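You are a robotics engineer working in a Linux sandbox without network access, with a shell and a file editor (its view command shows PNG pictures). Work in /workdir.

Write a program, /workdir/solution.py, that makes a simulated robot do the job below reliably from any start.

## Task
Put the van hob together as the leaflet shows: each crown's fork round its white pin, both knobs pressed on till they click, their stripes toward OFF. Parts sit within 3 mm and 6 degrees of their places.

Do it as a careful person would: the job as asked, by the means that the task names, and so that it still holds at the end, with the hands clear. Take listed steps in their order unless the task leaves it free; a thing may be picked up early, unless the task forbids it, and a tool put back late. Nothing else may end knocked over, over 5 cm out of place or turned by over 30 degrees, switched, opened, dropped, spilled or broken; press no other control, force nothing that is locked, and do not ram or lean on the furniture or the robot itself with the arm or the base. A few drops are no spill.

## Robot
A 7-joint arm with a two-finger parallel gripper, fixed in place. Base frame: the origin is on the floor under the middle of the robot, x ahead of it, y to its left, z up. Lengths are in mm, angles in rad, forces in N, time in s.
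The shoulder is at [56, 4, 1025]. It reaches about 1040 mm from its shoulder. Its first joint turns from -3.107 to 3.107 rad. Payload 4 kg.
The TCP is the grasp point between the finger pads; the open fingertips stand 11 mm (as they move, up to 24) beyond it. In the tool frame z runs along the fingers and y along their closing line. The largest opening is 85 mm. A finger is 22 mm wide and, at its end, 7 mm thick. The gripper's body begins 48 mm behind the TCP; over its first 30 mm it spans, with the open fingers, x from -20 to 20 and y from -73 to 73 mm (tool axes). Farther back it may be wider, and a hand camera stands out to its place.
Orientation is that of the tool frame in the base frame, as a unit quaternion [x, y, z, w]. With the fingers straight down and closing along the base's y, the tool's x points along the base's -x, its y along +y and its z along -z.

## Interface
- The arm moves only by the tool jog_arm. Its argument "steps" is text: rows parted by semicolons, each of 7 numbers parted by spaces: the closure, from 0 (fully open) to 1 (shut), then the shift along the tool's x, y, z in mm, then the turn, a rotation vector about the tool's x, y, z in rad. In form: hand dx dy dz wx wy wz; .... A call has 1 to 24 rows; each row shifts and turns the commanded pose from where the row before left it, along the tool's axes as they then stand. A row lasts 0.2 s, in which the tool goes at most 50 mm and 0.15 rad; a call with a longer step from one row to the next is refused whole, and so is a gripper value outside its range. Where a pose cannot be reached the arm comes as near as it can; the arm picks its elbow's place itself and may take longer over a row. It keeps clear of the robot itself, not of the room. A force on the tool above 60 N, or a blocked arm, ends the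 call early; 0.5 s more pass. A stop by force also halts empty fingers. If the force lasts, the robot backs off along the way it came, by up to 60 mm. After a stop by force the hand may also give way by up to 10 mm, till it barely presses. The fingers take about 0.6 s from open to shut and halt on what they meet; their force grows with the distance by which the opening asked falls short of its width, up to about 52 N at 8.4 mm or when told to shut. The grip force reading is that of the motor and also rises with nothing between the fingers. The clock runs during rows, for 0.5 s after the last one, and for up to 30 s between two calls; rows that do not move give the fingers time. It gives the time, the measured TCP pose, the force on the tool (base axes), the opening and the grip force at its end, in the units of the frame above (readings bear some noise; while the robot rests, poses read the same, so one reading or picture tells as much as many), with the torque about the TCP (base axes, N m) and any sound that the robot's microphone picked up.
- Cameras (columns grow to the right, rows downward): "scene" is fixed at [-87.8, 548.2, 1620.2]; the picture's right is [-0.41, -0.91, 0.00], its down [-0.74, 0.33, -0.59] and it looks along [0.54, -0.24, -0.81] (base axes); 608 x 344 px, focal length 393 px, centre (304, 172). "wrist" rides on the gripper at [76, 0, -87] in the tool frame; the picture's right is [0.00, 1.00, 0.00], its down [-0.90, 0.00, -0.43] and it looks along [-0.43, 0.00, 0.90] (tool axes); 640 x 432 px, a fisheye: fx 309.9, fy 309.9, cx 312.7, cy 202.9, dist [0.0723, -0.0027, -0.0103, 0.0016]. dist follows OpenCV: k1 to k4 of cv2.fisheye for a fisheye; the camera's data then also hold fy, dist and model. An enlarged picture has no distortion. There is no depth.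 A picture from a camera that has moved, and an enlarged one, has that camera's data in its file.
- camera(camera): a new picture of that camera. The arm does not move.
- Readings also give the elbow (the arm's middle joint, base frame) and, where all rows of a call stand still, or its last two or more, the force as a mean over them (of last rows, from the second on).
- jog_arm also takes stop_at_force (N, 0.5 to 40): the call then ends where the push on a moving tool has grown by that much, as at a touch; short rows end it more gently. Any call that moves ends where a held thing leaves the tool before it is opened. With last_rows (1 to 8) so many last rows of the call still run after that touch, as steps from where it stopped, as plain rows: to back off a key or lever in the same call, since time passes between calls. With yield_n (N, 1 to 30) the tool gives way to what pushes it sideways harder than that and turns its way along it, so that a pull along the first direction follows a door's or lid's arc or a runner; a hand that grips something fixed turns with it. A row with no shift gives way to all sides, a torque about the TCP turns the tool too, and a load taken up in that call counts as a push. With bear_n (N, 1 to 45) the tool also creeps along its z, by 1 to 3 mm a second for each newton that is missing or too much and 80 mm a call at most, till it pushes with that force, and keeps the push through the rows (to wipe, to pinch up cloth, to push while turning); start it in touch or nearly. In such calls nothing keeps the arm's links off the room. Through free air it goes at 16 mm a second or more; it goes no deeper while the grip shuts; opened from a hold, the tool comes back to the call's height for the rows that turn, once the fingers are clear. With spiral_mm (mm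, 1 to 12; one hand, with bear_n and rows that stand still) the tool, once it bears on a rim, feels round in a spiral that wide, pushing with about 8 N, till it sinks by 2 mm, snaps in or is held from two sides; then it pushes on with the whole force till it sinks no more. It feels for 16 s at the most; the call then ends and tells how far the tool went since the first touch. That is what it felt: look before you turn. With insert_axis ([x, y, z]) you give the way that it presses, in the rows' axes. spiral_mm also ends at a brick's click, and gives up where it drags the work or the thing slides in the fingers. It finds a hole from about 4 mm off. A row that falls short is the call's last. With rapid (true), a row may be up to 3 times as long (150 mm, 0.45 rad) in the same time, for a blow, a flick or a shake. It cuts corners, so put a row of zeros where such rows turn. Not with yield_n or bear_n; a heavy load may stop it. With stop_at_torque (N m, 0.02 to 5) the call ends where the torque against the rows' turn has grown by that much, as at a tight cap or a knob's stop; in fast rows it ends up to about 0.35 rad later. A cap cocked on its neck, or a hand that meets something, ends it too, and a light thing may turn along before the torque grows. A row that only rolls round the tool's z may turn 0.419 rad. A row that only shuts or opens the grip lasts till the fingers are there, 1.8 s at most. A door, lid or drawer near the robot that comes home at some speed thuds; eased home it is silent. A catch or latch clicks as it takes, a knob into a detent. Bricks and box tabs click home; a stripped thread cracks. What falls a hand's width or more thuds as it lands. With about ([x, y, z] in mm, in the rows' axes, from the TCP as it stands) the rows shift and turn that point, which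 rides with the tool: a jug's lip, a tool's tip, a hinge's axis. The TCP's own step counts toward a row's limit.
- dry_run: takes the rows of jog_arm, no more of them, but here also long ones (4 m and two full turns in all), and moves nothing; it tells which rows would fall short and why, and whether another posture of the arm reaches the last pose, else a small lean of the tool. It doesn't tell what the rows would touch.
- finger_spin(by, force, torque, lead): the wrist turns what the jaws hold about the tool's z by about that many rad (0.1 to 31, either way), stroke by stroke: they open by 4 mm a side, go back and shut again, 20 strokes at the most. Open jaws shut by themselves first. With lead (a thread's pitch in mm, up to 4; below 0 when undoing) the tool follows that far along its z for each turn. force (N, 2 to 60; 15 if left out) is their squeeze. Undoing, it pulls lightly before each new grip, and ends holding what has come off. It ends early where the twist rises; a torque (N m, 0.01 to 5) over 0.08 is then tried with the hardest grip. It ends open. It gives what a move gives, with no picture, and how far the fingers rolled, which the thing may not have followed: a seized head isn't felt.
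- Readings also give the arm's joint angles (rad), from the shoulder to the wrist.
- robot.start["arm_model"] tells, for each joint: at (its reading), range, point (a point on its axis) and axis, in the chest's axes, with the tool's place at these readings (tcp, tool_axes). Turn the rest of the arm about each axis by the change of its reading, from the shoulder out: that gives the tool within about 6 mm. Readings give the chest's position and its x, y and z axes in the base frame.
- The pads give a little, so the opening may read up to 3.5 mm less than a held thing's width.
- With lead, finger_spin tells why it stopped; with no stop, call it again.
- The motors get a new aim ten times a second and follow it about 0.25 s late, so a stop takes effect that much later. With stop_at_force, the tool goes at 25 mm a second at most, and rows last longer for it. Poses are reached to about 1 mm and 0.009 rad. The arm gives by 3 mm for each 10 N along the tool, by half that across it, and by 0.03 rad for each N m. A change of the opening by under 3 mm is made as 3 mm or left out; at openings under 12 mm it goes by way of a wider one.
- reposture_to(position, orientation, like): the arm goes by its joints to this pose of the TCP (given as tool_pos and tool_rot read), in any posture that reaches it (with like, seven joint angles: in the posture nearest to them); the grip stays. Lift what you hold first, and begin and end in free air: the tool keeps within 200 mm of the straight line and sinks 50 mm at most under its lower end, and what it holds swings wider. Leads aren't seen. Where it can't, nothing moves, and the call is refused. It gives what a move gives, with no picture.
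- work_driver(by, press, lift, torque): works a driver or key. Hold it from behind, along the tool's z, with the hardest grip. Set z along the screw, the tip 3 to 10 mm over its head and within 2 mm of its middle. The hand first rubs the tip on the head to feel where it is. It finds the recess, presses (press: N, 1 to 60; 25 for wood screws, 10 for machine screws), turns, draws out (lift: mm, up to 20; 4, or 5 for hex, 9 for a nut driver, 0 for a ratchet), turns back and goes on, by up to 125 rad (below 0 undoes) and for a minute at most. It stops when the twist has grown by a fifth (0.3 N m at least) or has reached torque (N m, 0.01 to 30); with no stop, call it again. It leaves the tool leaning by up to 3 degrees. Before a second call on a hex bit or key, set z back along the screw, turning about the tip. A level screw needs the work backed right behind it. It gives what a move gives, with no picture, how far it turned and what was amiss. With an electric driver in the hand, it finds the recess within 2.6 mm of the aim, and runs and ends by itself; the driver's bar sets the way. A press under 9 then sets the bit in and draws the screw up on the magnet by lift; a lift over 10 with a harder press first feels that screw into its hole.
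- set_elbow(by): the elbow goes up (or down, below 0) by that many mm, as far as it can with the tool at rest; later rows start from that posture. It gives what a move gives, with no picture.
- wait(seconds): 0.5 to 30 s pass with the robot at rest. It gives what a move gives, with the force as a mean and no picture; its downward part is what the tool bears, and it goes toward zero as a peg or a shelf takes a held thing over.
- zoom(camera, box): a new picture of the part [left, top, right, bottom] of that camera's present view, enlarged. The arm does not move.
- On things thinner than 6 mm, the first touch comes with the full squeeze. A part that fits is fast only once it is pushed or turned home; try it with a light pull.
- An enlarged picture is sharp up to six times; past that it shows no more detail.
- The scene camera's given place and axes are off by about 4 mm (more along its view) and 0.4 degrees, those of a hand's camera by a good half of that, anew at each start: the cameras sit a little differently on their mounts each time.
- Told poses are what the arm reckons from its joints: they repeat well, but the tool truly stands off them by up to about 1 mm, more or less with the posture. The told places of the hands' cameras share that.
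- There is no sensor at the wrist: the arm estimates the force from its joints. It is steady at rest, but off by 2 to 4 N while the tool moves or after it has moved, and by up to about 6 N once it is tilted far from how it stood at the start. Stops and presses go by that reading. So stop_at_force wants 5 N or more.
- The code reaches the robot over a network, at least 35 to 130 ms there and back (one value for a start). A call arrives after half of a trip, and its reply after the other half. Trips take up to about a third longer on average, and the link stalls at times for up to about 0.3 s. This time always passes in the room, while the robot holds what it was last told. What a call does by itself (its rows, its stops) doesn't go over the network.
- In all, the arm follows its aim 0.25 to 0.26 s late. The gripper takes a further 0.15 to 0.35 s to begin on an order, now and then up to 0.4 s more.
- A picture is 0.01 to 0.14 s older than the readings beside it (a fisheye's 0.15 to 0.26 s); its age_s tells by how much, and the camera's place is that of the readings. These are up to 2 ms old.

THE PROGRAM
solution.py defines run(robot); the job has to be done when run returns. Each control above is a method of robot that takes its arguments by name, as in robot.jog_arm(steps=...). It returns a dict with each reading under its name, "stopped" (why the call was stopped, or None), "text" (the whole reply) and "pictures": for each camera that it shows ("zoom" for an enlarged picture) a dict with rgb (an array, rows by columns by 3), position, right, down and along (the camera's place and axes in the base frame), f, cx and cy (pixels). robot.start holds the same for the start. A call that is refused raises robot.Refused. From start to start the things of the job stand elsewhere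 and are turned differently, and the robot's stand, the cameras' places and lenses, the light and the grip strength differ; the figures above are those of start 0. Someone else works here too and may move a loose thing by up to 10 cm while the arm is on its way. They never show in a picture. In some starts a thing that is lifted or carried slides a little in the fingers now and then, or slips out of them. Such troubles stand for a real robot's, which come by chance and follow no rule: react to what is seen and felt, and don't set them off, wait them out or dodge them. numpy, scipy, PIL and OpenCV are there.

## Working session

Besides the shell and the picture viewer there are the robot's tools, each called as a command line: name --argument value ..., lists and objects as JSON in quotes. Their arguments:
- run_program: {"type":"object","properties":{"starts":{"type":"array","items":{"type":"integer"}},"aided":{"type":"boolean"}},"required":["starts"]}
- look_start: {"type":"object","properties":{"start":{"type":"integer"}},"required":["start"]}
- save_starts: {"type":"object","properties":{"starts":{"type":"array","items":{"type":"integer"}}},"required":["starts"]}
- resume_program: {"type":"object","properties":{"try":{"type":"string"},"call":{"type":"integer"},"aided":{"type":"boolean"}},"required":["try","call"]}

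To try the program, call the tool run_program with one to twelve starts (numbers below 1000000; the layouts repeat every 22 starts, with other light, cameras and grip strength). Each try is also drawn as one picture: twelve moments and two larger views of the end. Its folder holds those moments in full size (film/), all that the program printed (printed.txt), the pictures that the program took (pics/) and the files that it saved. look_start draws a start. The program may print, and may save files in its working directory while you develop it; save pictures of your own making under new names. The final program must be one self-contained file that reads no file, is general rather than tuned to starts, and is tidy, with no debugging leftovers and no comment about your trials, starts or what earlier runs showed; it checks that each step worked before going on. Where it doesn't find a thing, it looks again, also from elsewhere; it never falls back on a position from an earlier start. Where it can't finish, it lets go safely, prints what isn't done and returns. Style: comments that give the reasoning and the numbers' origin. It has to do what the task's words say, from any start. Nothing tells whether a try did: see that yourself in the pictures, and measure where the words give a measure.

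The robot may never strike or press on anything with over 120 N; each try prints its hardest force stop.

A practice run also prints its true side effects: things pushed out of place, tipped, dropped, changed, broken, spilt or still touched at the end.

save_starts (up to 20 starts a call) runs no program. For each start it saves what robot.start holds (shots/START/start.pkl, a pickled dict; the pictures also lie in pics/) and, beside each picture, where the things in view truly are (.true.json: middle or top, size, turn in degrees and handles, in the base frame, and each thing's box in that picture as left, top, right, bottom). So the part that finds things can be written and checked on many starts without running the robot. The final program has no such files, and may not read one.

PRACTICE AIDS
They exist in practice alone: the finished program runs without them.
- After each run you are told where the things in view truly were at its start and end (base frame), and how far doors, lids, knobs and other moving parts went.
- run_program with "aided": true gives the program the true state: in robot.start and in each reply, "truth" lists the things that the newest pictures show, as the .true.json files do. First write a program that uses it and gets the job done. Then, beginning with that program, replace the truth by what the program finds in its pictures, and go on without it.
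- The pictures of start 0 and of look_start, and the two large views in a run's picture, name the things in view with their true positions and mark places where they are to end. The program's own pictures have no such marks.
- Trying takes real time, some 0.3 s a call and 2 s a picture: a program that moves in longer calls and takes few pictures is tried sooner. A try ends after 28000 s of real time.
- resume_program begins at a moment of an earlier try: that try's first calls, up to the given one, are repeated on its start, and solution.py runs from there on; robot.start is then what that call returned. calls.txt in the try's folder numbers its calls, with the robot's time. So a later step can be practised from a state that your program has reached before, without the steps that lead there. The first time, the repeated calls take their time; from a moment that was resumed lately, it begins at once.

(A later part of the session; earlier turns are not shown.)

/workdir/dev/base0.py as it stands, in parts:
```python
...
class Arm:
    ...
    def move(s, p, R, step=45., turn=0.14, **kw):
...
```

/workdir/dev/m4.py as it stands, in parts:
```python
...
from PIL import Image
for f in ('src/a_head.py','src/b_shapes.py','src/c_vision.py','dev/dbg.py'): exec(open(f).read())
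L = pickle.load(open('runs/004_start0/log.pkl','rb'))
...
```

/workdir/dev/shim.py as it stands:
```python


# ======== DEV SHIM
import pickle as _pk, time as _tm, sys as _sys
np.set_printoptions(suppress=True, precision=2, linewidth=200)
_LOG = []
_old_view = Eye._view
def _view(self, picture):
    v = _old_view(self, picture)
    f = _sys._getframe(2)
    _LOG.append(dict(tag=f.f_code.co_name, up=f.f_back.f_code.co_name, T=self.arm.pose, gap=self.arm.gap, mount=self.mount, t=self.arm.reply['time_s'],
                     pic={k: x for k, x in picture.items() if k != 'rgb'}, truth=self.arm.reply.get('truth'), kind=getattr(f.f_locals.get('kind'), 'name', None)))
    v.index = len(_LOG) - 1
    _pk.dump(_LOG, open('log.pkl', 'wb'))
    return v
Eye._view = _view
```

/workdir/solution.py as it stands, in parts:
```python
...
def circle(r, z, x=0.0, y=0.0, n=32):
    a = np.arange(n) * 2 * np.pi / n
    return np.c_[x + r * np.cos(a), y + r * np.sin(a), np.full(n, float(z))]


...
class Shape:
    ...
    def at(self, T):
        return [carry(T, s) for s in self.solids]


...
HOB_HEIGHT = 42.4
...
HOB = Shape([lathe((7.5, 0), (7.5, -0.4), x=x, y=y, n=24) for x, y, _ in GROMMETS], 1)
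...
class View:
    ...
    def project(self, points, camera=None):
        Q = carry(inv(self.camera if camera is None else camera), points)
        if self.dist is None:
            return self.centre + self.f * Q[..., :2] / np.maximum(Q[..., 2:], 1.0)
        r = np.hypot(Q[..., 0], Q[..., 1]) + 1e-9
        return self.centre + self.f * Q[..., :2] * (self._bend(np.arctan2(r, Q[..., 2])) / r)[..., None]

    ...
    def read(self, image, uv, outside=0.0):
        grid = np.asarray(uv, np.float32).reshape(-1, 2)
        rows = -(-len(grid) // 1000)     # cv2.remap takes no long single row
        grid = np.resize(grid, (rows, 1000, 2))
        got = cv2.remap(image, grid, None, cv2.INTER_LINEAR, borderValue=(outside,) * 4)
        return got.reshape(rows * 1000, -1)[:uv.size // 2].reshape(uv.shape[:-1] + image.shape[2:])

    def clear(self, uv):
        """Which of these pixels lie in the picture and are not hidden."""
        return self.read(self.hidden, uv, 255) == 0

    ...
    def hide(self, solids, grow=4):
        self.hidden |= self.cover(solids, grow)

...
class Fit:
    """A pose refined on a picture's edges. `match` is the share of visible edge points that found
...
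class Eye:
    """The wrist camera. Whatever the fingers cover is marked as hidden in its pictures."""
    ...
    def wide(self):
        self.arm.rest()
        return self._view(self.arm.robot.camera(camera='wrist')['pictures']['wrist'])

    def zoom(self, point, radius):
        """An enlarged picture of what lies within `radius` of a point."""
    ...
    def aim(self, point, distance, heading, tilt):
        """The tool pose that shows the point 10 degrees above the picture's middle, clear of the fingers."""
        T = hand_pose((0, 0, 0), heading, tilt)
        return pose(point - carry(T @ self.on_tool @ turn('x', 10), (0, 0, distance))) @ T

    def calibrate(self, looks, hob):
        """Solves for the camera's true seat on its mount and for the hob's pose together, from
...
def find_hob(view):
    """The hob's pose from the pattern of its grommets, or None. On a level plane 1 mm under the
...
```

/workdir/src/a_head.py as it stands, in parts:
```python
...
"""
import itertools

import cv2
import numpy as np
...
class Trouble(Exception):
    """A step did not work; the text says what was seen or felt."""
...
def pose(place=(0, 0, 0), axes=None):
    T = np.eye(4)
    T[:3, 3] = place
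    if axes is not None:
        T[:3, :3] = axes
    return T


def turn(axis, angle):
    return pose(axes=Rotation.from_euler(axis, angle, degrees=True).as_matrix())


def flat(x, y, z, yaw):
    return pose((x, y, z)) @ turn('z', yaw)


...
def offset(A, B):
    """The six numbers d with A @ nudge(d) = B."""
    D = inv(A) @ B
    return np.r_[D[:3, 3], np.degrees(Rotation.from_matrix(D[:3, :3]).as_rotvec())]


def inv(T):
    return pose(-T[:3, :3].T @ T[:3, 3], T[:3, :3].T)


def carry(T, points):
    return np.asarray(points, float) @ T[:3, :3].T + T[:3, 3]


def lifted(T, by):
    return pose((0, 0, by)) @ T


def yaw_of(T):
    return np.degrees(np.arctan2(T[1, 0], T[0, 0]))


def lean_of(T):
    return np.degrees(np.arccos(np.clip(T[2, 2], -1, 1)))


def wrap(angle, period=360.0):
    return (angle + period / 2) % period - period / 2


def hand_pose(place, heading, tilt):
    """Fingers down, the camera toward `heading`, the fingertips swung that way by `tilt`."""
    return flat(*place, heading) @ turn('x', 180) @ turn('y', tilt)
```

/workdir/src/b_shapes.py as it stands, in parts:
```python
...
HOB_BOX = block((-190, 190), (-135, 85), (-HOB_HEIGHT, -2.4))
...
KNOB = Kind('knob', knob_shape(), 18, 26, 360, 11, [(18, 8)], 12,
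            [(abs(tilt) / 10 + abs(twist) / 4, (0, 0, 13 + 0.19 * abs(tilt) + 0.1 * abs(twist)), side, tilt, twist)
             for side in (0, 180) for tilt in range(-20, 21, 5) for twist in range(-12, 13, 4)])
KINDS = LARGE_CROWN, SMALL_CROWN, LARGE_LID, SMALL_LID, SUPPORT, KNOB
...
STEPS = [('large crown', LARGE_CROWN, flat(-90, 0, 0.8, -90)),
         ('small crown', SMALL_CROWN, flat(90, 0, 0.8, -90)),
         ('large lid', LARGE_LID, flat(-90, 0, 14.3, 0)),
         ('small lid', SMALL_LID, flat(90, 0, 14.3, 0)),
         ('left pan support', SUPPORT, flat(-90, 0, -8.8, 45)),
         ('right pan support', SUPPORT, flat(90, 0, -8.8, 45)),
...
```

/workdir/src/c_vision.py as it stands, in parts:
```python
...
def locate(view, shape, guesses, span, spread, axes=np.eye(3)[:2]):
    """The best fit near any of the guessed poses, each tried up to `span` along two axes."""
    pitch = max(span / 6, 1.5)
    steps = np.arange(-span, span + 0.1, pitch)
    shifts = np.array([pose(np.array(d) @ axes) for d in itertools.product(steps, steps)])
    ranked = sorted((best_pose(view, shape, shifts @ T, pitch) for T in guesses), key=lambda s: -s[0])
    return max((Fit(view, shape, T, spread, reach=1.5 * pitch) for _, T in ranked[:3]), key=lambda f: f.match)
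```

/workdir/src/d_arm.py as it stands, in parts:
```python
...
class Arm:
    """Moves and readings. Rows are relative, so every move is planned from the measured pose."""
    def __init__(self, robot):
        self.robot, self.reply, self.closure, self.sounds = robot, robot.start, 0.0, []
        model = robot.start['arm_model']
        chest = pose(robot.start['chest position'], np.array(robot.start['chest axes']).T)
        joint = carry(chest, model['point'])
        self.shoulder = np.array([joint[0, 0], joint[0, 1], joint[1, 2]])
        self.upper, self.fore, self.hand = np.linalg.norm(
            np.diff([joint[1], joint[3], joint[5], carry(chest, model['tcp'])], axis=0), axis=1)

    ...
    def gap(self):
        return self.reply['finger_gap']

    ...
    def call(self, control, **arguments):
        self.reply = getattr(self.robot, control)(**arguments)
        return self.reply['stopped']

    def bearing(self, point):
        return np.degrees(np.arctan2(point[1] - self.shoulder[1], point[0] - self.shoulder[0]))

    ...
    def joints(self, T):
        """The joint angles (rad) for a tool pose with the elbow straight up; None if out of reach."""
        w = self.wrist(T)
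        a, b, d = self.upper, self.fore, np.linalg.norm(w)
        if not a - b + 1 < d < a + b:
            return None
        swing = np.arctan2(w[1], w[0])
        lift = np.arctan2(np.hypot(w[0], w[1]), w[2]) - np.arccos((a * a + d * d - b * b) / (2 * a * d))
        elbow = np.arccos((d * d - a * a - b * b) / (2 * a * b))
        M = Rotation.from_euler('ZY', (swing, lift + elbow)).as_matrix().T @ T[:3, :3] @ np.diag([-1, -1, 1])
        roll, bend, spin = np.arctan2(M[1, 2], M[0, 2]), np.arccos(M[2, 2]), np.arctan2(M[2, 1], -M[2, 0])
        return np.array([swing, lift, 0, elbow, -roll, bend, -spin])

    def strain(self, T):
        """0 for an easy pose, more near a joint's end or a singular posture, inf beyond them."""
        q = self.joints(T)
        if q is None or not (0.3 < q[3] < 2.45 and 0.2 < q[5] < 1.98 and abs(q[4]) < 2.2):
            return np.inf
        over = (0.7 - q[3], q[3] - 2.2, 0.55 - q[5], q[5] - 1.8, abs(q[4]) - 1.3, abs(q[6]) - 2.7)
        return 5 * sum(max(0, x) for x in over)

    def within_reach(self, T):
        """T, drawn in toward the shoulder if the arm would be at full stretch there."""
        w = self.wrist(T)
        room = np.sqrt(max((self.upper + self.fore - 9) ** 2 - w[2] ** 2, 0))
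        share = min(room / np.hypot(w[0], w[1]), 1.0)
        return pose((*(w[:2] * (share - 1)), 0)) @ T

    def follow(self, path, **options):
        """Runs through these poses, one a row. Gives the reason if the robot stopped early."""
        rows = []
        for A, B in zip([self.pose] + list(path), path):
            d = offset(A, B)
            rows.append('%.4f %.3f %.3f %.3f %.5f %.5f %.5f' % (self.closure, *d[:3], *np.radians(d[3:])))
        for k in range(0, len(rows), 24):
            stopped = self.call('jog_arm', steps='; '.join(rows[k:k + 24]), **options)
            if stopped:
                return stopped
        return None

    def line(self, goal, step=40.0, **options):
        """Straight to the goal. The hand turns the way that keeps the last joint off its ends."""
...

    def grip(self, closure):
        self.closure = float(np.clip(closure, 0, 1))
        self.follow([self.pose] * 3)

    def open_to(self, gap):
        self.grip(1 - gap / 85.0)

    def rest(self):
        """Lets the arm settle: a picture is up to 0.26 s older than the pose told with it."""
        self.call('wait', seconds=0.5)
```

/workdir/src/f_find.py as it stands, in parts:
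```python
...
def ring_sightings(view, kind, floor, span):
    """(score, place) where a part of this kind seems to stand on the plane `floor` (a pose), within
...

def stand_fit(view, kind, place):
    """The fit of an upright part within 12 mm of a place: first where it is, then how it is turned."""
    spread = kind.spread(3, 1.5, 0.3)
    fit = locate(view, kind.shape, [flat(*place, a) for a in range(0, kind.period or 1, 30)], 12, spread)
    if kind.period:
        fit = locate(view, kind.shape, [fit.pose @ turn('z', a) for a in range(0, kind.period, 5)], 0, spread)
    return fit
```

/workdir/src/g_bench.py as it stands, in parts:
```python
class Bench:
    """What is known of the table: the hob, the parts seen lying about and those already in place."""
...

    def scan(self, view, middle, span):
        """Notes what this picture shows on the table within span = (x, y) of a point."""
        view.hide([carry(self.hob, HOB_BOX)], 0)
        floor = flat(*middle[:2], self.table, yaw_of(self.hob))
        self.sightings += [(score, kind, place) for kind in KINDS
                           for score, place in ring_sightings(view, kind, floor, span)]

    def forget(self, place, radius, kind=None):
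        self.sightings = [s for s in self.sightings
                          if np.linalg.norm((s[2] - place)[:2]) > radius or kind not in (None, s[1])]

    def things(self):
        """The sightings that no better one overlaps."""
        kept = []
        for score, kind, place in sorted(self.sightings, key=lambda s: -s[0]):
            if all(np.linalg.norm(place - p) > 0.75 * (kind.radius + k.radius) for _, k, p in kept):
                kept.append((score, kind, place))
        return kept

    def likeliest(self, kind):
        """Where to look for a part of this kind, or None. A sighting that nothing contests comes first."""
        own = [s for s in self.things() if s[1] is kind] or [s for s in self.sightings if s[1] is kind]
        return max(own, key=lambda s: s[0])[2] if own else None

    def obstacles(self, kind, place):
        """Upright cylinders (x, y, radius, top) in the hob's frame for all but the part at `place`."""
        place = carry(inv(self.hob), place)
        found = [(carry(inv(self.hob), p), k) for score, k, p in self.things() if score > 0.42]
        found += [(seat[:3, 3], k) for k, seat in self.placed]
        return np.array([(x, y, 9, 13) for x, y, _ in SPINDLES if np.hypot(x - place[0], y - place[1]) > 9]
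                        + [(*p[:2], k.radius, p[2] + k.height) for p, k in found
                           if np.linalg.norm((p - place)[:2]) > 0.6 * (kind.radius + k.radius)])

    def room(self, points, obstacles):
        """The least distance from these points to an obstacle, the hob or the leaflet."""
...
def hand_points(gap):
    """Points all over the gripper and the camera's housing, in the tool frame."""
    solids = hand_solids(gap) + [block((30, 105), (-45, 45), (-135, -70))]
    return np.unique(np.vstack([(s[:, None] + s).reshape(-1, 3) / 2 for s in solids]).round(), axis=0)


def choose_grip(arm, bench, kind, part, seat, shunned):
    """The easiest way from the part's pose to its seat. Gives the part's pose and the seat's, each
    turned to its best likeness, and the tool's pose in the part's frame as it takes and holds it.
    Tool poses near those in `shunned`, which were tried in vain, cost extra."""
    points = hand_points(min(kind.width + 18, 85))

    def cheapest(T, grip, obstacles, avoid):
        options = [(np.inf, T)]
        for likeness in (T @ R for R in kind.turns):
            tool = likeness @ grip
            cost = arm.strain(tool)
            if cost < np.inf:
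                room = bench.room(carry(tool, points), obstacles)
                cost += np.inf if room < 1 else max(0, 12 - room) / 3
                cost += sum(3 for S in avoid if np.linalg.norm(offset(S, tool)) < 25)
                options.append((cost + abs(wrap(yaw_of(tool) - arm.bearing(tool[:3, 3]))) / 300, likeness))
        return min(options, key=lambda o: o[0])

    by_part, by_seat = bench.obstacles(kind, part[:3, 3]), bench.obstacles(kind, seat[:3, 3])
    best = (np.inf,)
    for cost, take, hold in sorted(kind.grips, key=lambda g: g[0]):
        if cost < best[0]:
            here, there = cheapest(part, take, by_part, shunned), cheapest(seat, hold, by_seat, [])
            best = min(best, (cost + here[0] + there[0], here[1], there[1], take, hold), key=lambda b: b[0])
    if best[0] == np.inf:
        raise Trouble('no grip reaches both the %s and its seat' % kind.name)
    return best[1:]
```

```bash
cd /workdir; python3 - <<'E'
s=open('src/d_arm.py').read()
s=s.replace("self.robot, self.reply, self.closure, self.sounds = robot, robot.start, 0.0, []","self.robot, self.reply, self.closure, self.clicks = robot, robot.start, 0.0, 0")
s=s.replace('''        self.reply = getattr(self.robot, control)(**arguments)
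''','''        self.reply = getattr(self.robot, control)(**arguments)
        self.clicks += bool(re.search(r'heard:.*(snap|click)', self.reply['text']))
''')
s=s.replace('''    def grip(self, closure):''','''    def move(self, goal):
        """A move through free air, which has to arrive."""
        for _ in range(3):
            stopped = self.line(goal)
            if stopped:
                raise Trouble('the arm stopped: ' + stopped)
            short = offset(self.within_reach(goal), self.pose)
            if np.linalg.norm(short[:3]) < 6 and np.linalg.norm(short[3:]) < 2:
                return
            self.call('set_elbow', by=300)
        raise Trouble('the arm does not get to %s' % goal[:3, 3].round())

    def unwind(self, bearing):
        """Draws the hand up and in, and there takes the elbow-up posture, looking out along
        `bearing`. Long jogs let the elbow drift, and the joints then meet their ends unforeseen."""
        def home(bearing):
            return flat(*self.shoulder, bearing) @ hand_pose((400, 0, 75), 0, 35)
        near = home(self.bearing(self.pose[:3, 3]))[:3, 3]
        self.line(self.within_reach(lifted(self.pose, np.clip(near[2] - self.pose[2, 3], 0, 150))))
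        self.line(pose(near, self.pose[:3, :3]))
        T = home(bearing)
        try:
            self.call('reposture_to', position=list(T[:3, 3]), like=list(self.joints(T)),
                      orientation=list(Rotation.from_matrix(T[:3, :3]).as_quat()))
        except self.robot.Refused:
            self.move(T)

    def grip(self, closure):''')
open('src/d_arm.py','w').write(s)
s=open('src/a_head.py').read()
s=s.replace("import itertools\n","import itertools\nimport re\n")
open('src/a_head.py','w').write(s)
s=open('src/g_bench.py').read()
old=s[s.index("    def scan("):s.index("    def things(")]
new='''    def scan(self, view, middle, span):
        """Notes what this picture shows on the table within `span` of a point."""
        view.hide([carry(self.hob, HOB_BOX)], 0)
        floor = flat(*middle[:2], self.table, yaw_of(self.hob))
        self.sightings += [(score, kind, place) for kind in KINDS
                           for score, place in ring_sightings(view, kind, floor, (span, span))]

    def forget(self, middle, radius, view=None):
        """Drops the sightings round a point; with a view, only those that it shows whole."""
        def gone(kind, place):
            return np.linalg.norm((place - middle)[:2]) < radius and (
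                view is None or view.clear(view.project(place + circle(kind.radius, 10))).mean() > 0.8)
        self.sightings = [s for s in self.sightings if not gone(*s[1:])]

'''
s=s.replace(old,new)
old=s[s.index("    def likeliest("):s.index("    def obstacles(")]
new='''    def likeliest(self, kind, ruled_out):
        """Where to look for a part of this kind, or None. A sighting that nothing contests comes first."""
        for sightings in self.things(), self.sightings:
            own = [(score, place) for score, k, place in sightings
                   if k is kind and all(np.linalg.norm(place - p) > 15 for p in ruled_out)]
            if own:
                return max(own, key=lambda s: s[0])[1]
        return None

'''
s=s.replace(old,new)
open('src/g_bench.py','w').write(s)
E
cat > src/h_job.py <<'E'


# ------------------------------------------------------------------------------------------ job

class Job:
    def __init__(self, robot):
        self.arm = Arm(robot)
        self.eye = Eye(self.arm)
        self.bench = None
        self.held = None        # the pose, in the tool's frame, of the part in the fingers
        self.origin = None      # where that part was taken from

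    def travel(self, goal):
        """Up, across and down, with the fingers or the part in them 20 mm over everything."""
        arm = self.arm
        hang = 25 if self.held is None else -(arm.pose[:3, :3] @ self.held[:3, 3])[2]
        level = self.bench.highest + 20 + hang
        for T in lifted(arm.pose, max(0, level - arm.pose[2, 3])), lifted(goal, max(0, level - goal[2, 3])), goal:
            if np.linalg.norm(offset(arm.pose, T)) > 3:
                arm.move(T)

    def look_at(self, point, distance, aside=0, tilt=20):
        """Takes the camera to about that distance from a point, as the arm can best manage it."""
        arm, bench = self.arm, self.bench
        points, obstacles = hand_points(85), bench.obstacles(KNOB, arm.shoulder)
        options = [(arm.strain(T) + abs(swing) / 40 + abs(lean - tilt) / 20, T)
                   for swing in range(-60, 61, 15) for lean in range(-10, 61, 5)
                   for T in [self.eye.aim(point, distance, yaw_of(bench.hob) + 90 + aside + swing, lean)]]
        for cost, T in sorted(options, key=lambda o: o[0]):
            if cost < np.inf and bench.room(carry(T, points), obstacles) > 25:
                return self.travel(T)
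        raise Trouble('the camera cannot get over %s' % point.round())

    # Finding

    def learn_hob(self):
        """Finds the hob and measures it from four sides, which also shows how the camera really sits."""
        arm, eye = self.arm, self.eye
        ahead = arm.bearing(arm.pose[:3, 3])
        for aside in (0, 30, -30, 60, -60, 15, -15, 100, -100):
            arm.unwind(ahead + aside)
            hob = find_hob(eye.wide())
            if hob is None:
                continue
            self.bench = self.bench or Bench(hob)
            self.bench.hob = hob
            looks = []
            for x, distance, side, tilt in (0, 330, 0, 20), (-90, 180, 70, 0), (0, 280, 0, 40), (90, 180, -70, 0):
                point = carry(hob, (x, 0, 0))
                self.look_at(point, distance, side, tilt)
                view = eye.zoom(point, 95 if x else 175)
                fit = locate(view, HOB, [hob], 12, (5, 5, 8, 0.5, 0.5, 1))
                if fit.match > 0.6:
                    looks.append((view, fit))
            if len(looks) >= 3:
                self.bench.hob = eye.calibrate(looks, hob)
                return
        raise Trouble('the hob is nowhere to be seen')

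    def survey(self, rows):
        """Looks over the table round the hob from a row of places, or from several."""
        self.bench.sightings = []
        for y, distance in rows:
            for x in (345, 115, -115, -345):
                point = carry(self.bench.hob, (x, y, -HOB_HEIGHT))
                self.look_at(point, distance, tilt=30)
                self.bench.scan(self.eye.wide(), point, 270)

    def find(self, kind):
        """The pose of a loose part of this kind, confirmed from close by."""
        bench, eye = self.bench, self.eye
        for rows in [], [(-60, 430)], [(-200, 360), (60, 360)]:
            if rows:
                self.survey(rows)
            ruled_out = []
            for _ in range(4):
                place = bench.likeliest(kind, ruled_out)
                if place is None:
                    break
                # It may have been moved since, and so may its neighbours.
                self.look_at(place, 250 + kind.radius)
                view = eye.wide()
                bench.forget(place, 160, view)
                bench.scan(view, place, 220)
                now = bench.likeliest(kind, ruled_out, place)
                if now is None or np.linalg.norm(now - place) > 40:
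                    continue
                fit = stand_fit(eye.zoom(now + (0, 0, kind.height / 2), kind.radius + 25), kind, now)
                if fit.match > 0.55:
                    return fit.pose
                ruled_out.append(now)
        raise Trouble('no %s is to be seen' % kind.name)

    def close_up(self, kind, T):
        return self.eye.zoom(carry(T, (0, 0, kind.height / 2)), kind.radius + 15)

    # Taking

    def take(self, kind, part, grip):
        """Grips the part with the tool at `grip` in the part's frame, and lifts it."""
        arm = self.arm
        arm.open_to(kind.width + 18)
        self.travel(lifted(part @ grip, 45))
        fit = stand_fit(self.close_up(kind, part), kind, part[:3, 3])
        part, moved = likeness(kind, fit.pose, part)
        if fit.match < 0.5 or np.linalg.norm(moved[:3]) > 6 or abs(moved[5]) > 8:
            raise Trouble('the %s is not where it was' % kind.name)
        arm.line(lifted(part @ grip, 25))
        arm.line(part @ grip, step=5, stop_at_force=8)
        arm.rest()
        if np.linalg.norm(offset(part @ grip, arm.pose)[:3]) > 3:
            raise Trouble('the fingers met something on the way down to the %s' % kind.name)
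        arm.grip(1)
        arm.rest()
        if abs(arm.gap - kind.width) > 3.5:
            raise Trouble('the fingers closed to %.1f mm, which is not the %s' % (arm.gap, kind.name))
        self.held, self.origin = inv(arm.pose) @ part, part
        self.bench.forget(part[:3, 3], kind.radius)

    def see_held(self, kind):
        """Measures how the part lies in the fingers; it may have slid in them."""
        arm = self.arm
        view = self.close_up(kind, arm.pose @ self.held)
        if abs(arm.gap - kind.width) > 3.5:
            raise Trouble('the %s is no longer in the fingers' % kind.name)
        spread = kind.spread(3, 3, 3)
        fit = Fit(view, kind.shape, arm.pose @ self.held, spread, reach=3)
        if fit.match < 0.75:
            swings = [arm.pose @ turn('y', a) @ self.held for a in range(-30, 31, 5)]
            fit = max(fit, locate(view, kind.shape, swings, 12, spread, arm.pose[:3, [0, 2]].T), key=lambda f: f.match)
        if fit.match < 0.4:
            raise Trouble('it cannot be seen how the %s lies in the fingers' % kind.name)
        self.held = inv(arm.pose) @ fit.pose
        return fit

    # Placing

    def see_seat(self, kind, seat):
        """The seat's pose as the camera sees it from here, so that its errors are the same for the
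        part and the seat."""
        hob = self.bench.hob
        view = self.eye.zoom(carry(hob, (seat[0, 3], 0, 0)), 100)
        view.hide(kind.shape.at(self.arm.pose @ self.held))
        for k, T in self.bench.placed:
            view.hide(k.shape.at(hob @ T))
        fit = Fit(view, HOB, hob, (1.5, 1.5, 1, 0.2, 0.2, 0.3), reach=3)
        if fit.match < 0.4:
            raise Trouble('the hob is not where it was')
        return fit.pose @ seat

    def lower(self, kind, seat):
        """Lowers the held part by feel. Gives how far above its seat it came to rest."""
        arm = self.arm
        goal = seat @ inv(self.held)
        arm.line(lifted(goal, kind.entry + 4), step=5, stop_at_force=8)
        # The seat's chamfer may stop a first, light try; the arm yields sideways to a second.
        for force in 8, 12:
            arm.rest()
            arm.line(lifted(goal, -4), step=1.5, stop_at_force=force)
            arm.rest()
            height = arm.pose[2, 3] - goal[2, 3]
            if height < 1.5:
                break
        return height

    def press(self, clicks, idle):
        """Pushes the knob on, some 6 N harder each time, until it is heard to click."""
        arm = self.arm
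        for _ in range(14):
            if arm.clicks > clicks or arm.push - idle > 50:
                break
            arm.line(lifted(arm.pose, -2), step=1)
        arm.line(lifted(arm.pose, max(0.3 * (arm.push - idle - 5), 0)), step=3)    # the arm gives 0.3 mm/N
        return arm.clicks > clicks

    def let_go(self, kind):
        self.arm.open_to(kind.width + 14)
        self.held = None
        self.arm.line(lifted(self.arm.pose, 50), step=25)

    def put(self, kind, seat):
        """Brings the held part into its seat, given in the hob's frame, and lets go."""
        arm = self.arm
        for _ in range(3):
            self.travel(lifted(self.bench.hob @ seat @ inv(self.held), 28))
            self.see_held(kind)
            seen = self.see_seat(kind, seat)
            clicks, idle = arm.clicks, arm.push
            height = self.lower(kind, seen)
            if height < 2.5 and (kind is not KNOB or self.press(clicks, idle)):
                return self.let_go(kind)
            arm.line(lifted(arm.pose, 28), step=10)
        raise Trouble('the %s does not go into its seat' % kind.name)

    def sits(self, kind, seat):
        """Whether the part is seen in its seat, well within the 3 mm and 6 degrees allowed."""
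        seat = self.bench.hob @ seat
        fit = Fit(self.close_up(kind, seat), kind.shape, seat, kind.spread(3, 3, 3), reach=3)
        d = offset(seat, fit.pose)
        return fit.match > 0.4 and np.linalg.norm(d[:3]) < 2.5 and np.linalg.norm(d[3:]) < 5

    def back_off(self, kind):
        """Frees the hand after trouble. A part that is still held goes back where it came from."""
        arm = self.arm
        if self.held is not None and arm.gap > kind.width - 3.5:
            goal = self.origin @ inv(self.held)
            self.travel(lifted(goal, 25))
            arm.line(lifted(goal, -4), step=3, stop_at_force=8)
            self.bench.sightings.append((1.0, kind, self.origin[:3, 3]))
        self.let_go(kind)

    def fit_part(self, kind, seat):
        """One step of the leaflet, tried afresh after any trouble."""
        arm, bench = self.arm, self.bench
        shunned = []
        for attempt in range(6):
            try:
                arm.unwind(arm.bearing(bench.hob[:3, 3]))
                arm.open_to(85)
                part, goal, take, hold = choose_grip(arm, bench, kind, self.find(kind), bench.hob @ seat, shunned)
                shunned.append(part @ take)
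                self.take(kind, part, take)
                self.held = inv(hold)
                arm.move(lifted(arm.pose, 35))
                self.see_held(kind)
                self.put(kind, inv(bench.hob) @ goal)
                if not self.sits(kind, inv(bench.hob) @ goal):
                    raise Trouble('the %s does not sit right' % kind.name)
                bench.placed.append((kind, seat))
                return
            except Trouble as trouble:
                print('Trying again: %s.' % trouble)
                self.back_off(kind)
        raise Trouble('the %s could not be fitted' % kind.name)


def likeness(kind, T, other):
    """The pose T, turned to that likeness of it which is nearest to `other`, and what remains between them."""
    yaw = yaw_of(inv(other) @ T)
    T = T @ turn('z', (wrap(yaw, kind.period) if kind.period else 0) - yaw)
    return T, offset(other, T)


def run(robot):
    job = Job(robot)
    left = list(STEPS)
    try:
        job.learn_hob()
        while left:
            job.fit_part(*left[0][1:])
            left.pop(0)
    except Trouble as trouble:
        print('Stopped: %s.' % trouble)
    job.arm.unwind(job.arm.bearing(job.arm.pose[:3, 3]))
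    print('Not done: ' + ', '.join(name for name, _, _ in left) + '.' if left else 'The hob is together.')
E
python3 - <<'E'
s=open('/workdir/src/g_bench.py').read()
old=s[s.index("    def likeliest("):s.index("    def obstacles(")]
new='''    def likeliest(self, kind, ruled_out, near=None):
        """Where to look for a part of this kind, or None. A sighting that nothing contests comes
        first; of two good ones, that which is nearer to `near`."""
        for sightings in self.things(), self.sightings:
            own = [(score - (0 if near is None else min(np.linalg.norm(place - near) / 1000, 0.2)), place)
                   for score, k, place in sightings
                   if k is kind and all(np.linalg.norm(place - p) > 15 for p in ruled_out)]
            if own:
                return max(own, key=lambda s: s[0])[1]
        return None

'''
s=s.replace(old,new)
open('/workdir/src/g_bench.py','w').write(s)
E
cat >> dev/shim.py <<'E'
_F = open('dev.txt', 'w', buffering=1)
def _p(*a): print(*a, file=_F)
_J = {}
def _t(): return '%6.1f' % _J['job'].arm.reply['time_s'] if 'job' in _J else ''
_old_call = Arm.call
def _call(self, control, **kw):
    try: st = _old_call(self, control, **kw)
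    except Exception as e:
        _p(_t(), 'EXC', control, repr(e)[:300]); raise
    r = self.reply
    extra = [l for l in r['text'].split('\n') if l and not l.startswith(('time_s','tool_','force','mean force','moment','finger_','joint','elbow','chest'))]
    if (st or extra or control == 'set_elbow'): _p(_t(), '   call', control, 'stopped:', st, '|', ' / '.join(extra)[:260], 'F', r['force'], 'gap', r['finger_gap'])
    return st
Arm.call = _call
def _wrap(cls, name, show):
    old = getattr(cls, name) if cls else globals()[name]
    def f(*a, **k):
        try: r = old(*a, **k)
        except Trouble as e:
            _p(_t(), 'TROUBLE in', name, e); raise
        s = show(r, *a, **k)
        if s is not None: _p(_t(), name, s)
        return r
    if cls: setattr(cls, name, f)
    else: globals()[name] = f
def _ps(T): return '(%.1f %.1f %.1f y%.1f l%.1f)' % (*T[:3, 3], yaw_of(T), lean_of(T))
_fits = []
_old_fit = Fit.__init__
def _fit(self, view, shape, T, *a, **k):
    _old_fit(self, view, shape, T, *a, **k); self.start = T; self.view_index = getattr(view, 'index', -1); _fits.append(self); del _fits[:-12]
    if self.view_index >= 0: _LOG[self.view_index].setdefault('fits', []).append((next((k.name for k in KINDS if k.shape is shape), 'hob'), T, self.pose, self.match))
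Fit.__init__ = _fit
def _fs(f): return 'v%d m%.2f n%d d%s' % (f.view_index, f.match, len(f.points), offset(f.start, f.pose))
_old_init = Job.__init__
def _init(self, robot): _old_init(self, robot); _J['job'] = self
Job.__init__ = _init
_wrap(Job, 'learn_hob', lambda r, s: '%s mount %s' % (_ps(s.bench.hob), offset(np.eye(4), s.eye.mount)))
_wrap(Job, 'survey', lambda r, s, rows: ' '.join('%s:%.2f(%d,%d)' % (k.name, sc, *p[:2]) for sc, k, p in s.bench.things()))
_wrap(None, 'stand_fit', lambda r, v, k, p: '%s v%d m%.2f %s off %s' % (k.name, v.index, r.match, _ps(r.pose), r.pose[:3, 3] - p))
_wrap(None, 'choose_grip', lambda r, a, b, k, *x: 'heading %.0f tilt %.0f twist %.0f pick-joints %s' % (yaw_of(r[3]), 180 - lean_of(r[3]), np.linalg.norm(offset(r[2], r[3])[3:]), a.joints(r[0] @ r[2])))
_wrap(Job, 'take', lambda r, s, k, p, g: 'gap %.1f vs plan %s joints %s F %s' % (s.arm.gap, offset(inv(g), s.held), s.arm.reply['joint angles'], s.arm.reply['force']))
_old_see = Job.see_held
def _see(self, kind):
    h = self.held; n = len(_LOG); f = _old_see(self, kind); _p(_t(), 'see_held v%d m%.2f n%d' % (f.view_index, f.match, len(f.points)), 'moved', offset(h, self.held), 'doubt', f.doubt, 'fits', len(_LOG[-1].get('fits', []))); return f
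Job.see_held = _see
_wrap(Job, 'see_seat', lambda r, s, k, seat: _fs(_fits[-1]))
_wrap(Job, 'lower', lambda r, s, k, seat: 'height %.1f at %s F %s' % (r, offset(seat, s.arm.pose @ s.held), s.arm.reply['force']))
_wrap(Job, 'press', lambda r, s, *a: '%s F %s' % (r, s.arm.reply['force']))
_wrap(Job, 'sits', lambda r, s, k, seat: '%s %s' % (r, _fs(_fits[-1])))
_wrap(Job, 'fit_part', lambda r, s, k, seat: '=== done %s cpu %.0f' % (k.name, _tm.process_time()))
_wrap(Job, 'back_off', lambda *a: 'done')
_old_run = run
def run(robot):
    try: _old_run(robot)
    finally: _pk.dump(_LOG, open('log.pkl', 'wb'))
E
cat > dev/build.sh <<'E'
#!/bin/sh
cd /workdir; cat src/*.py dev/shim.py > solution.py; python3 -m py_compile solution.py
E
chmod +x dev/build.sh; dev/build.sh
```

```text
(no output)
```

run_program --starts '[0,1]'

```text
start 0: the program ran to its end; ended at 495 s after 359 calls; force stops 0; side effects: none; picture: runs/007_start0/film.png
truly, at the start (base frame, mm): large burner crown middle [602.0, 24.0, 750.0], turned 28.0 degrees; large burner lid middle [188.0, 468.0, 747.0], turned -75.0 degrees; small burner crown middle [283.0, 399.0, 750.0], turned -70.0 degrees; small burner lid middle [672.0, -47.0, 747.0], turned -128.0 degrees; pan support middle [346.0, 580.0, 764.0], turned -128.0 degrees; pan support middle [812.0, 105.0, 764.0], turned 37.0 degrees; hob knob middle [435.0, 168.0, 753.0], turned -82.0 degrees; hob knob middle [742.0, 6.0, 753.0], turned 80.0 degrees
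truly, at the end (base frame, mm): large burner crown middle [519.0, 378.0, 793.0], turned -45.0 degrees; large burner lid middle [524.0, 382.0, 804.0], turned -31.0 degrees; small burner crown middle [647.0, 251.0, 793.0], turned -45.0 degrees; small burner lid middle [651.0, 255.0, 804.0], turned -129.0 degrees; pan support middle [651.0, 255.0, 798.0], turned 135.0 degrees; pan support middle [523.0, 382.0, 798.0], turned 45.0 degrees; hob knob middle [487.0, 275.0, 797.0], turned -45.0 degrees; hob knob middle [544.0, 219.0, 797.0], turned -45.0 degrees; van hob middle [569.0, 301.0, 771.0], turned -45.0 degrees
The hob is together.

start 1: the program ran to its end; ended at 517 s after 363 calls; force stops 0; side effects: none; picture: runs/007_start1/film.png
truly, at the start (base frame, mm): large burner crown middle [671.0, -37.0, 750.0], turned -125.0 degrees; large burner lid middle [455.0, 606.0, 747.0], turned 28.0 degrees; small burner crown middle [329.0, 284.0, 750.0], turned -108.0 degrees; small burner lid middle [782.0, -6.0, 747.0], turned -30.0 degrees; pan support middle [338.0, 489.0, 764.0], turned -138.0 degrees; pan support middle [895.0, 140.0, 764.0], turned 30.0 degrees; hob knob middle [494.0, 165.0, 753.0], turned 60.0 degrees; hob knob middle [581.0, 40.0, 753.0], turned 177.0 degrees; terminal thumb nut middle [168.0, 610.0, 751.0], turned -45.0 degrees; terminal thumb nut middle [211.0, 652.0, 751.0], turned -45.0 degrees; terminal thumb nut middle [129.0, 649.0, 751.0], turned -45.0 degrees; terminal thumb nut middle [253.0, 694.0, 751.0], turned -45.0 degrees; terminal thumb nut middle [171.0, 692.0, 751.0], turned -45.0 degrees; van hob middle [569.0, 301.0, 771.0], turned -45.0 degrees
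truly, at the end (base frame, mm): large burner crown middle [520.0, 378.0, 793.0], turned -45.0 degrees; large burner lid middle [524.0, 382.0, 804.0], turned 58.0 degrees; small burner crown middle [646.0, 251.0, 793.0], turned -45.0 degrees; small burner lid middle [650.0, 254.0, 804.0], turned 0.0 degrees; pan support middle [524.0, 382.0, 798.0], turned -135.0 degrees; pan support middle [651.0, 255.0, 798.0], turned 135.0 degrees; hob knob middle [487.0, 275.0, 797.0], turned -45.0 degrees; hob knob middle [544.0, 219.0, 797.0], turned -45.0 degrees; van hob middle [569.0, 301.0, 771.0], turned -45.0 degrees
Trying again: the large crown is not where it was.
The hob is together.
```

```bash
cd /workdir; cut -c1-220 runs/007_start1/dev.txt
```

```text
  28.7 learn_hob (587.2 318.3 783.3 y-45.1 l0.1) mount [ 2.13  0.01  0.21 -0.03 -0.13  0.23]
  52.6 survey small lid:0.72(782,-5) large lid:0.70(455,606) pan support:0.64(337,489) knob:0.63(581,40) pan support:0.59(894,140) large crown:0.56(675,-38) knob:0.54(495,166) small crown:0.53(334,282) knob:0.35(248,699)
  60.8 stand_fit large crown v10 m0.95 (676.1 -39.6 742.0 y145.8 l0.0) off [-0.42  0.71  1.11]
  60.8 choose_grip heading 180 tilt 15 twist 0 pick-joints [ 0.01  0.88  0.    1.48  0.27  0.58 -0.83]
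  68.8 stand_fit large crown v11 m0.03 (689.0 -53.4 742.0 y-46.2 l0.0) off [ 12.91 -13.79  -0.  ]
  68.8 TROUBLE in take the large crown is not where it was
  72.1 back_off done
  90.3 stand_fit large crown v14 m0.94 (737.8 -95.8 741.8 y148.7 l0.0) off [ 0.49 -0.25  0.91]
  90.3 choose_grip heading 180 tilt 15 twist 0 pick-joints [-0.09  0.99  0.    1.2   0.18  0.72 -0.58]
  97.7 stand_fit large crown v15 m0.88 (737.7 -96.2 741.1 y148.9 l0.1) off [-0.08 -0.36 -0.67]
 105.4 take gap 54.0 vs plan [-0.26  0.21 -0.01  0.01  0.22  0.25] joints [0.293, 1.122, 0.852, 1.22, -0.852, 0.894, 0.052] F [1.8, -0.7, 1.1]
 107.6 see_held v16 m0.78 n234 moved [-0.06 -0.02 -0.62  0.01 -0.23 -0.72] doubt [0.15 0.11 0.19 0.36 0.34 0.19] fits 1
 114.6 see_held v17 m0.80 n240 moved [ 0.28  0.23  0.13 -0.08  0.65  0.44] doubt [0.12 0.08 0.16 0.34 0.31 0.14] fits 1
 115.9 see_seat v18 m0.99 n148 d[-0.27 -0.21 -0.14  0.   -0.    0.01]
 123.0 lower height -0.2 at [-0.42  0.73 -0.19  0.04 -0.08 -0.16] F [2.3, -1.1, 3.7]
 127.7 sits True v19 m0.78 n235 d[-0.29  0.51 -0.22 -0.13  0.06 -0.17]
 127.7 fit_part === done large crown cpu 3
 140.8 stand_fit small crown v21 m0.88 (334.9 281.9 741.5 y161.7 l0.2) off [ 0.17 -0.67  0.65]
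 140.8 choose_grip heading 165 tilt 15 twist 0 pick-joints [ 1.02  0.66  0.    2.06  0.56  0.51 -2.1 ]
 148.3 stand_fit small crown v22 m0.87 (334.5 281.9 741.1 y161.2 l0.0) off [-0.35 -0.03 -0.42]
 156.0 take gap 40.9 vs plan [ 0.26 -0.7  -0.42 -0.32 -0.15  0.17] joints [1.229, 0.67, 0.298, 2.061, 0.188, 0.449, -1.754] F [0.5, -1.8, 0.7]
 158.3 see_held v23 m0.87 n262 moved [ 0.49 -0.29 -0.3   0.14 -0.32  1.03] doubt [0.16 0.15 0.22 0.43 0.36 0.18] fits 1
 164.4 see_held v24 m0.80 n239 moved [ 0.38  0.43 -0.26  0.23  0.23 -0.26] doubt [0.13 0.14 0.19 0.45 0.33 0.2 ] fits 1
 165.7 see_seat v25 m1.00 n178 d[-0.23  0.03 -0.01  0.05 -0.04  0.01]
 173.1 lower height -0.1 at [-0.5   0.41 -0.1   0.08  0.07 -0.16] F [0.8, -0.2, 6.2]
 177.7 sits True v26 m0.75 n225 d[-0.69  0.24  0.41  0.33  0.34 -0.32]
 177.7 fit_part === done small crown cpu 4
 191.5 stand_fit large lid v28 m0.98 (454.9 606.4 741.1 y0.0 l0.0) off [-0.43  0.18  0.17]
 191.5 choose_grip heading 0 tilt 20 twist 0 pick-joints [ 1.03  1.03  0.    1.18  0.15  0.6  -0.35]
 197.0 stand_fit large lid v29 m0.71 (454.6 606.4 740.6 y0.0 l0.0) off [-0.26  0.01 -0.45]
 204.8 take gap 55.6 vs plan [ 0.04 -0.11 -1.33  0.37  0.19  0.16] joints [0.96, 1.038, -0.161, 1.169, 0.386, 0.632, -0.51] F [0.6, -1.4, -1.0]
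 207.0 see_held v30 m0.81 n244 moved [-0.14 -0.28 -1.44  0.08  0.29  0.  ] doubt [0.1  0.06 0.18 0.43 0.52 0.01] fits 1
 211.6 see_held v31 m0.84 n252 moved [-0.52 -0.03  0.05 -0.52 -0.15  0.  ] doubt [0.09 0.06 0.17 0.41 0.47 0.01] fits 1
 212.9 see_seat v32 m1.00 n213 d[-0.18 -0.43 -0.08  0.08  0.02  0.03]
 219.8 lower height 0.0 at [ 0.45 -0.13  0.06 -0.19 -0.25 -0.03] F [0.7, 0.9, 4.3]
 224.4 sits True v33 m0.84 n251 d[ 0.43  0.24  0.2  -0.33  0.04  0.  ]
 224.4 fit_part === done large lid cpu 5
 239.1 stand_fit small lid v35 m1.00 (782.8 -5.3 741.0 y0.0 l0.0) off [ 0.12 -0.16  0.15]
 239.1 choose_grip heading 0 tilt 15 twist 0 pick-joints [-0.01  1.06  0.    1.05 -0.    0.77  0.01]
 245.5 stand_fit small lid v36 m0.85 (782.3 -5.5 740.9 y0.0 l0.0) off [-0.48 -0.27 -0.16]
 252.6 take gap 43.6 vs plan [-0.23 -0.49 -0.91 -0.08 -0.06 -0.13] joints [0.236, 1.112, 0.592, 1.065, -0.703, 0.876, 0.401] F [1.1, 0.9, 2.1]
 254.7 see_held v37 m0.89 n268 moved [-0.28  0.08 -1.22  0.1  -0.1   0.  ] doubt [0.11 0.07 0.18 0.45 0.42 0.01] fits 1
 260.9 see_held v38 m0.85 n255 moved [-0.18 -0.35  0.16  0.08 -0.06  0.  ] doubt [0.11 0.07 0.18 0.45 0.39 0.01] fits 1
 262.2 see_seat v39 m1.00 n184 d[-0.14  0.07 -0.14  0.06 -0.04 -0.  ]
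 269.1 lower height 0.3 at [-0.64  0.36  0.29  0.2   0.04  0.11] F [-1.4, -0.2, 6.3]
 273.6 sits True v40 m0.82 n247 d[-0.59  0.45  0.12 -0.   -0.18  0.  ]
 273.6 fit_part === done small lid cpu 5
 286.9 stand_fit pan support v42 m0.84 (338.3 489.1 740.3 y86.8 l0.2) off [ 0.5   0.04 -0.58]
 286.9 choose_grip heading 0 tilt 20 twist 0 pick-joints [ 1.32  0.79  0.    1.6   0.52  0.75 -1.76]
 293.9 stand_fit pan support v43 m0.92 (338.2 488.9 740.5 y86.7 l0.1) off [-0.09 -0.13  0.15]
 301.5 take gap 4.0 vs plan [-0.33 -0.12 -0.11 -0.14  0.18  0.13] joints [1.344, 0.789, 0.044, 1.6, 0.48, 0.737, -1.73] F [-1.2, -0.3, 1.0]
 303.7 see_held v44 m0.96 n289 moved [-0.56 -0.62 -0.2  -0.17  0.27 -0.14] doubt [0.03 0.03 0.06 0.07 0.05 0.05] fits 1
 309.3 see_held v45 m0.86 n258 moved [-0.28  0.23  0.04  0.05 -0.06 -0.  ] doubt [0.03 0.03 0.06 0.08 0.06 0.06] fits 1
 310.7 see_seat v46 m0.99 n102 d[-0.44 -0.16 -0.04 -0.01 -0.05  0.06]
 317.9 lower height -0.3 at [ 1.05  0.37 -0.14  0.19 -0.16  0.05] F [1.4, -1.0, 6.0]
 322.6 sits True v47 m0.76 n228 d[ 0.41  0.45 -0.41 -0.05 -0.15  0.17]
 322.6 fit_part === done pan support cpu 7
 338.3 stand_fit pan support v49 m0.94 (895.8 140.2 740.8 y75.1 l0.2) off [ 1.23 -0.18 -0.15]
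 338.3 choose_grip heading 0 tilt 25 twist 0 pick-joints [ 0.27  1.2   0.    0.69  0.28  0.89 -0.67]
 345.8 stand_fit pan support v50 m0.89 (895.7 140.2 740.4 y75.1 l0.2) off [-0.11 -0.04 -0.37]
 353.2 take gap 4.0 vs plan [-0.12  0.55 -0.15  0.33  0.03  0.14] joints [0.48, 1.253, 0.745, 0.709, -0.572, 0.932, -0.333] F [0.2, -1.8, 2.3]
 355.5 see_held v51 m0.95 n284 moved [-0.16 -0.08 -0.    0.25  0.05 -0.17] doubt [0.03 0.03 0.06 0.07 0.05 0.05] fits 1
 363.1 see_held v52 m0.90 n270 moved [-1.17 -0.02 -0.29 -0.11  0.13  0.07] doubt [0.03 0.03 0.07 0.08 0.05 0.04] fits 1
 364.5 see_seat v53 m1.00 n93 d[-0.25 -0.09  0.14 -0.01 -0.05 -0.  ]
 371.1    call jog_arm stopped: stopped in row 13: the force on the tool changed by as much as was asked; the commanded pose now lies on the row's line, as far along as the tool got | stopped in row 13: the force on the 
 372.2 lower height -0.2 at [ 0.54 -0.76 -0.11  0.01 -0.12 -0.06] F [1.3, 1.5, 1.5]
 376.5 sits True v54 m0.77 n230 d[ 1.01 -0.7  -0.12 -0.06 -0.09 -0.04]
 376.5 fit_part === done pan support cpu 8
 393.0 stand_fit knob v56 m0.97 (494.5 165.5 741.0 y150.4 l0.2) off [0.17 0.49 0.14]
 393.0 choose_grip heading 0 tilt 0 twist 0 pick-joints [0.37 0.72 0.   1.78 0.   0.64 2.26]
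 402.1 stand_fit knob v57 m0.93 (494.6 165.3 741.2 y150.2 l0.2) off [ 0.02 -0.2   0.17]
 409.4 take gap 12.1 vs plan [ 0.57  0.23  0.11  0.11 -0.37  0.07] joints [0.274, 0.726, -0.136, 1.789, 0.161, 0.628, 2.114] F [1.6, -1.5, 0.8]
 411.6 see_held v58 m0.95 n286 moved [ 0.33  0.53 -0.14  0.22 -0.12  0.01] doubt [0.08 0.04 0.13 0.18 0.16 0.35] fits 1
 418.8 see_held v59 m0.96 n288 moved [ 0.64 -0.91 -0.4  -0.08  0.04  0.1 ] doubt [0.08 0.04 0.13 0.17 0.17 0.33] fits 1
 420.1 see_seat v60 m1.00 n72 d[ 0.06 -0.26 -0.12  0.   -0.06  0.03]
 426.5    call jog_arm stopped: stopped in row 14: the force on the tool changed by as much as was asked; the commanded pose now lies on the row's line, as far along as the tool got | stopped in row 14: the force on the 
 427.6 lower height 1.1 at [0.49 0.69 1.05 0.2  0.06 0.08] F [1.5, 0.0, 2.4]
 437.7    call jog_arm stopped: None | heard: snap F [-4.8, -5.1, 26.2] gap 12.1
 438.9 press True F [-0.4, -2.8, 14.6]
 443.5 sits True v61 m0.72 n215 d[-0.16 -0.11  0.28 -0.17 -0.04 -0.04]
 443.5 fit_part === done knob cpu 9
 457.2 stand_fit knob v63 m0.95 (582.0 40.3 741.3 y-93.1 l0.2) off [ 0.08 -0.11  0.39]
 457.2 choose_grip heading 0 tilt 0 twist 0 pick-joints [ 0.08  0.81  0.    1.57  0.    0.76 -1.7 ]
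 467.1 stand_fit knob v64 m0.98 (581.6 40.0 741.1 y-93.1 l0.1) off [-0.35 -0.3  -0.21]
 474.5 take gap 12.1 vs plan [ 0.74 -0.73 -1.03 -0.07 -0.2  -0.14] joints [0.607, 1.009, 0.976, 1.587, -0.929, 1.068, -0.988] F [0.8, -0.4, 1.9]
 476.7 see_held v65 m0.97 n290 moved [ 0.52  0.41 -1.4  -0.07  0.24  0.04] doubt [0.07 0.04 0.13 0.17 0.17 0.33] fits 1
 484.9 see_held v66 m0.96 n289 moved [-0.06 -0.69  0.27  0.05  0.11  0.12] doubt [0.07 0.04 0.14 0.17 0.17 0.33] fits 1
 486.2 see_seat v67 m0.99 n66 d[-0.05  0.01 -0.18  0.01 -0.11  0.02]
 492.4    call jog_arm stopped: stopped in row 14: the force on the tool changed by as much as was asked; the commanded pose now lies on the row's line, as far along as the tool got | stopped in row 14: the force on the 
 497.5 lower height 1.5 at [ 0.7  -0.16  1.48  0.09 -0.38  0.24] F [0.1, -0.7, 11.3]
 504.6    call jog_arm stopped: None | heard: snap F [-5.5, -2.5, 25.9] gap 12.1
 505.9 press True F [-2.6, -1.4, 17.1]
 510.5 sits True v68 m0.72 n217 d[ 0.24 -0.16  0.19 -0.13  0.01  0.02]
 510.5 fit_part === done knob cpu 11
```

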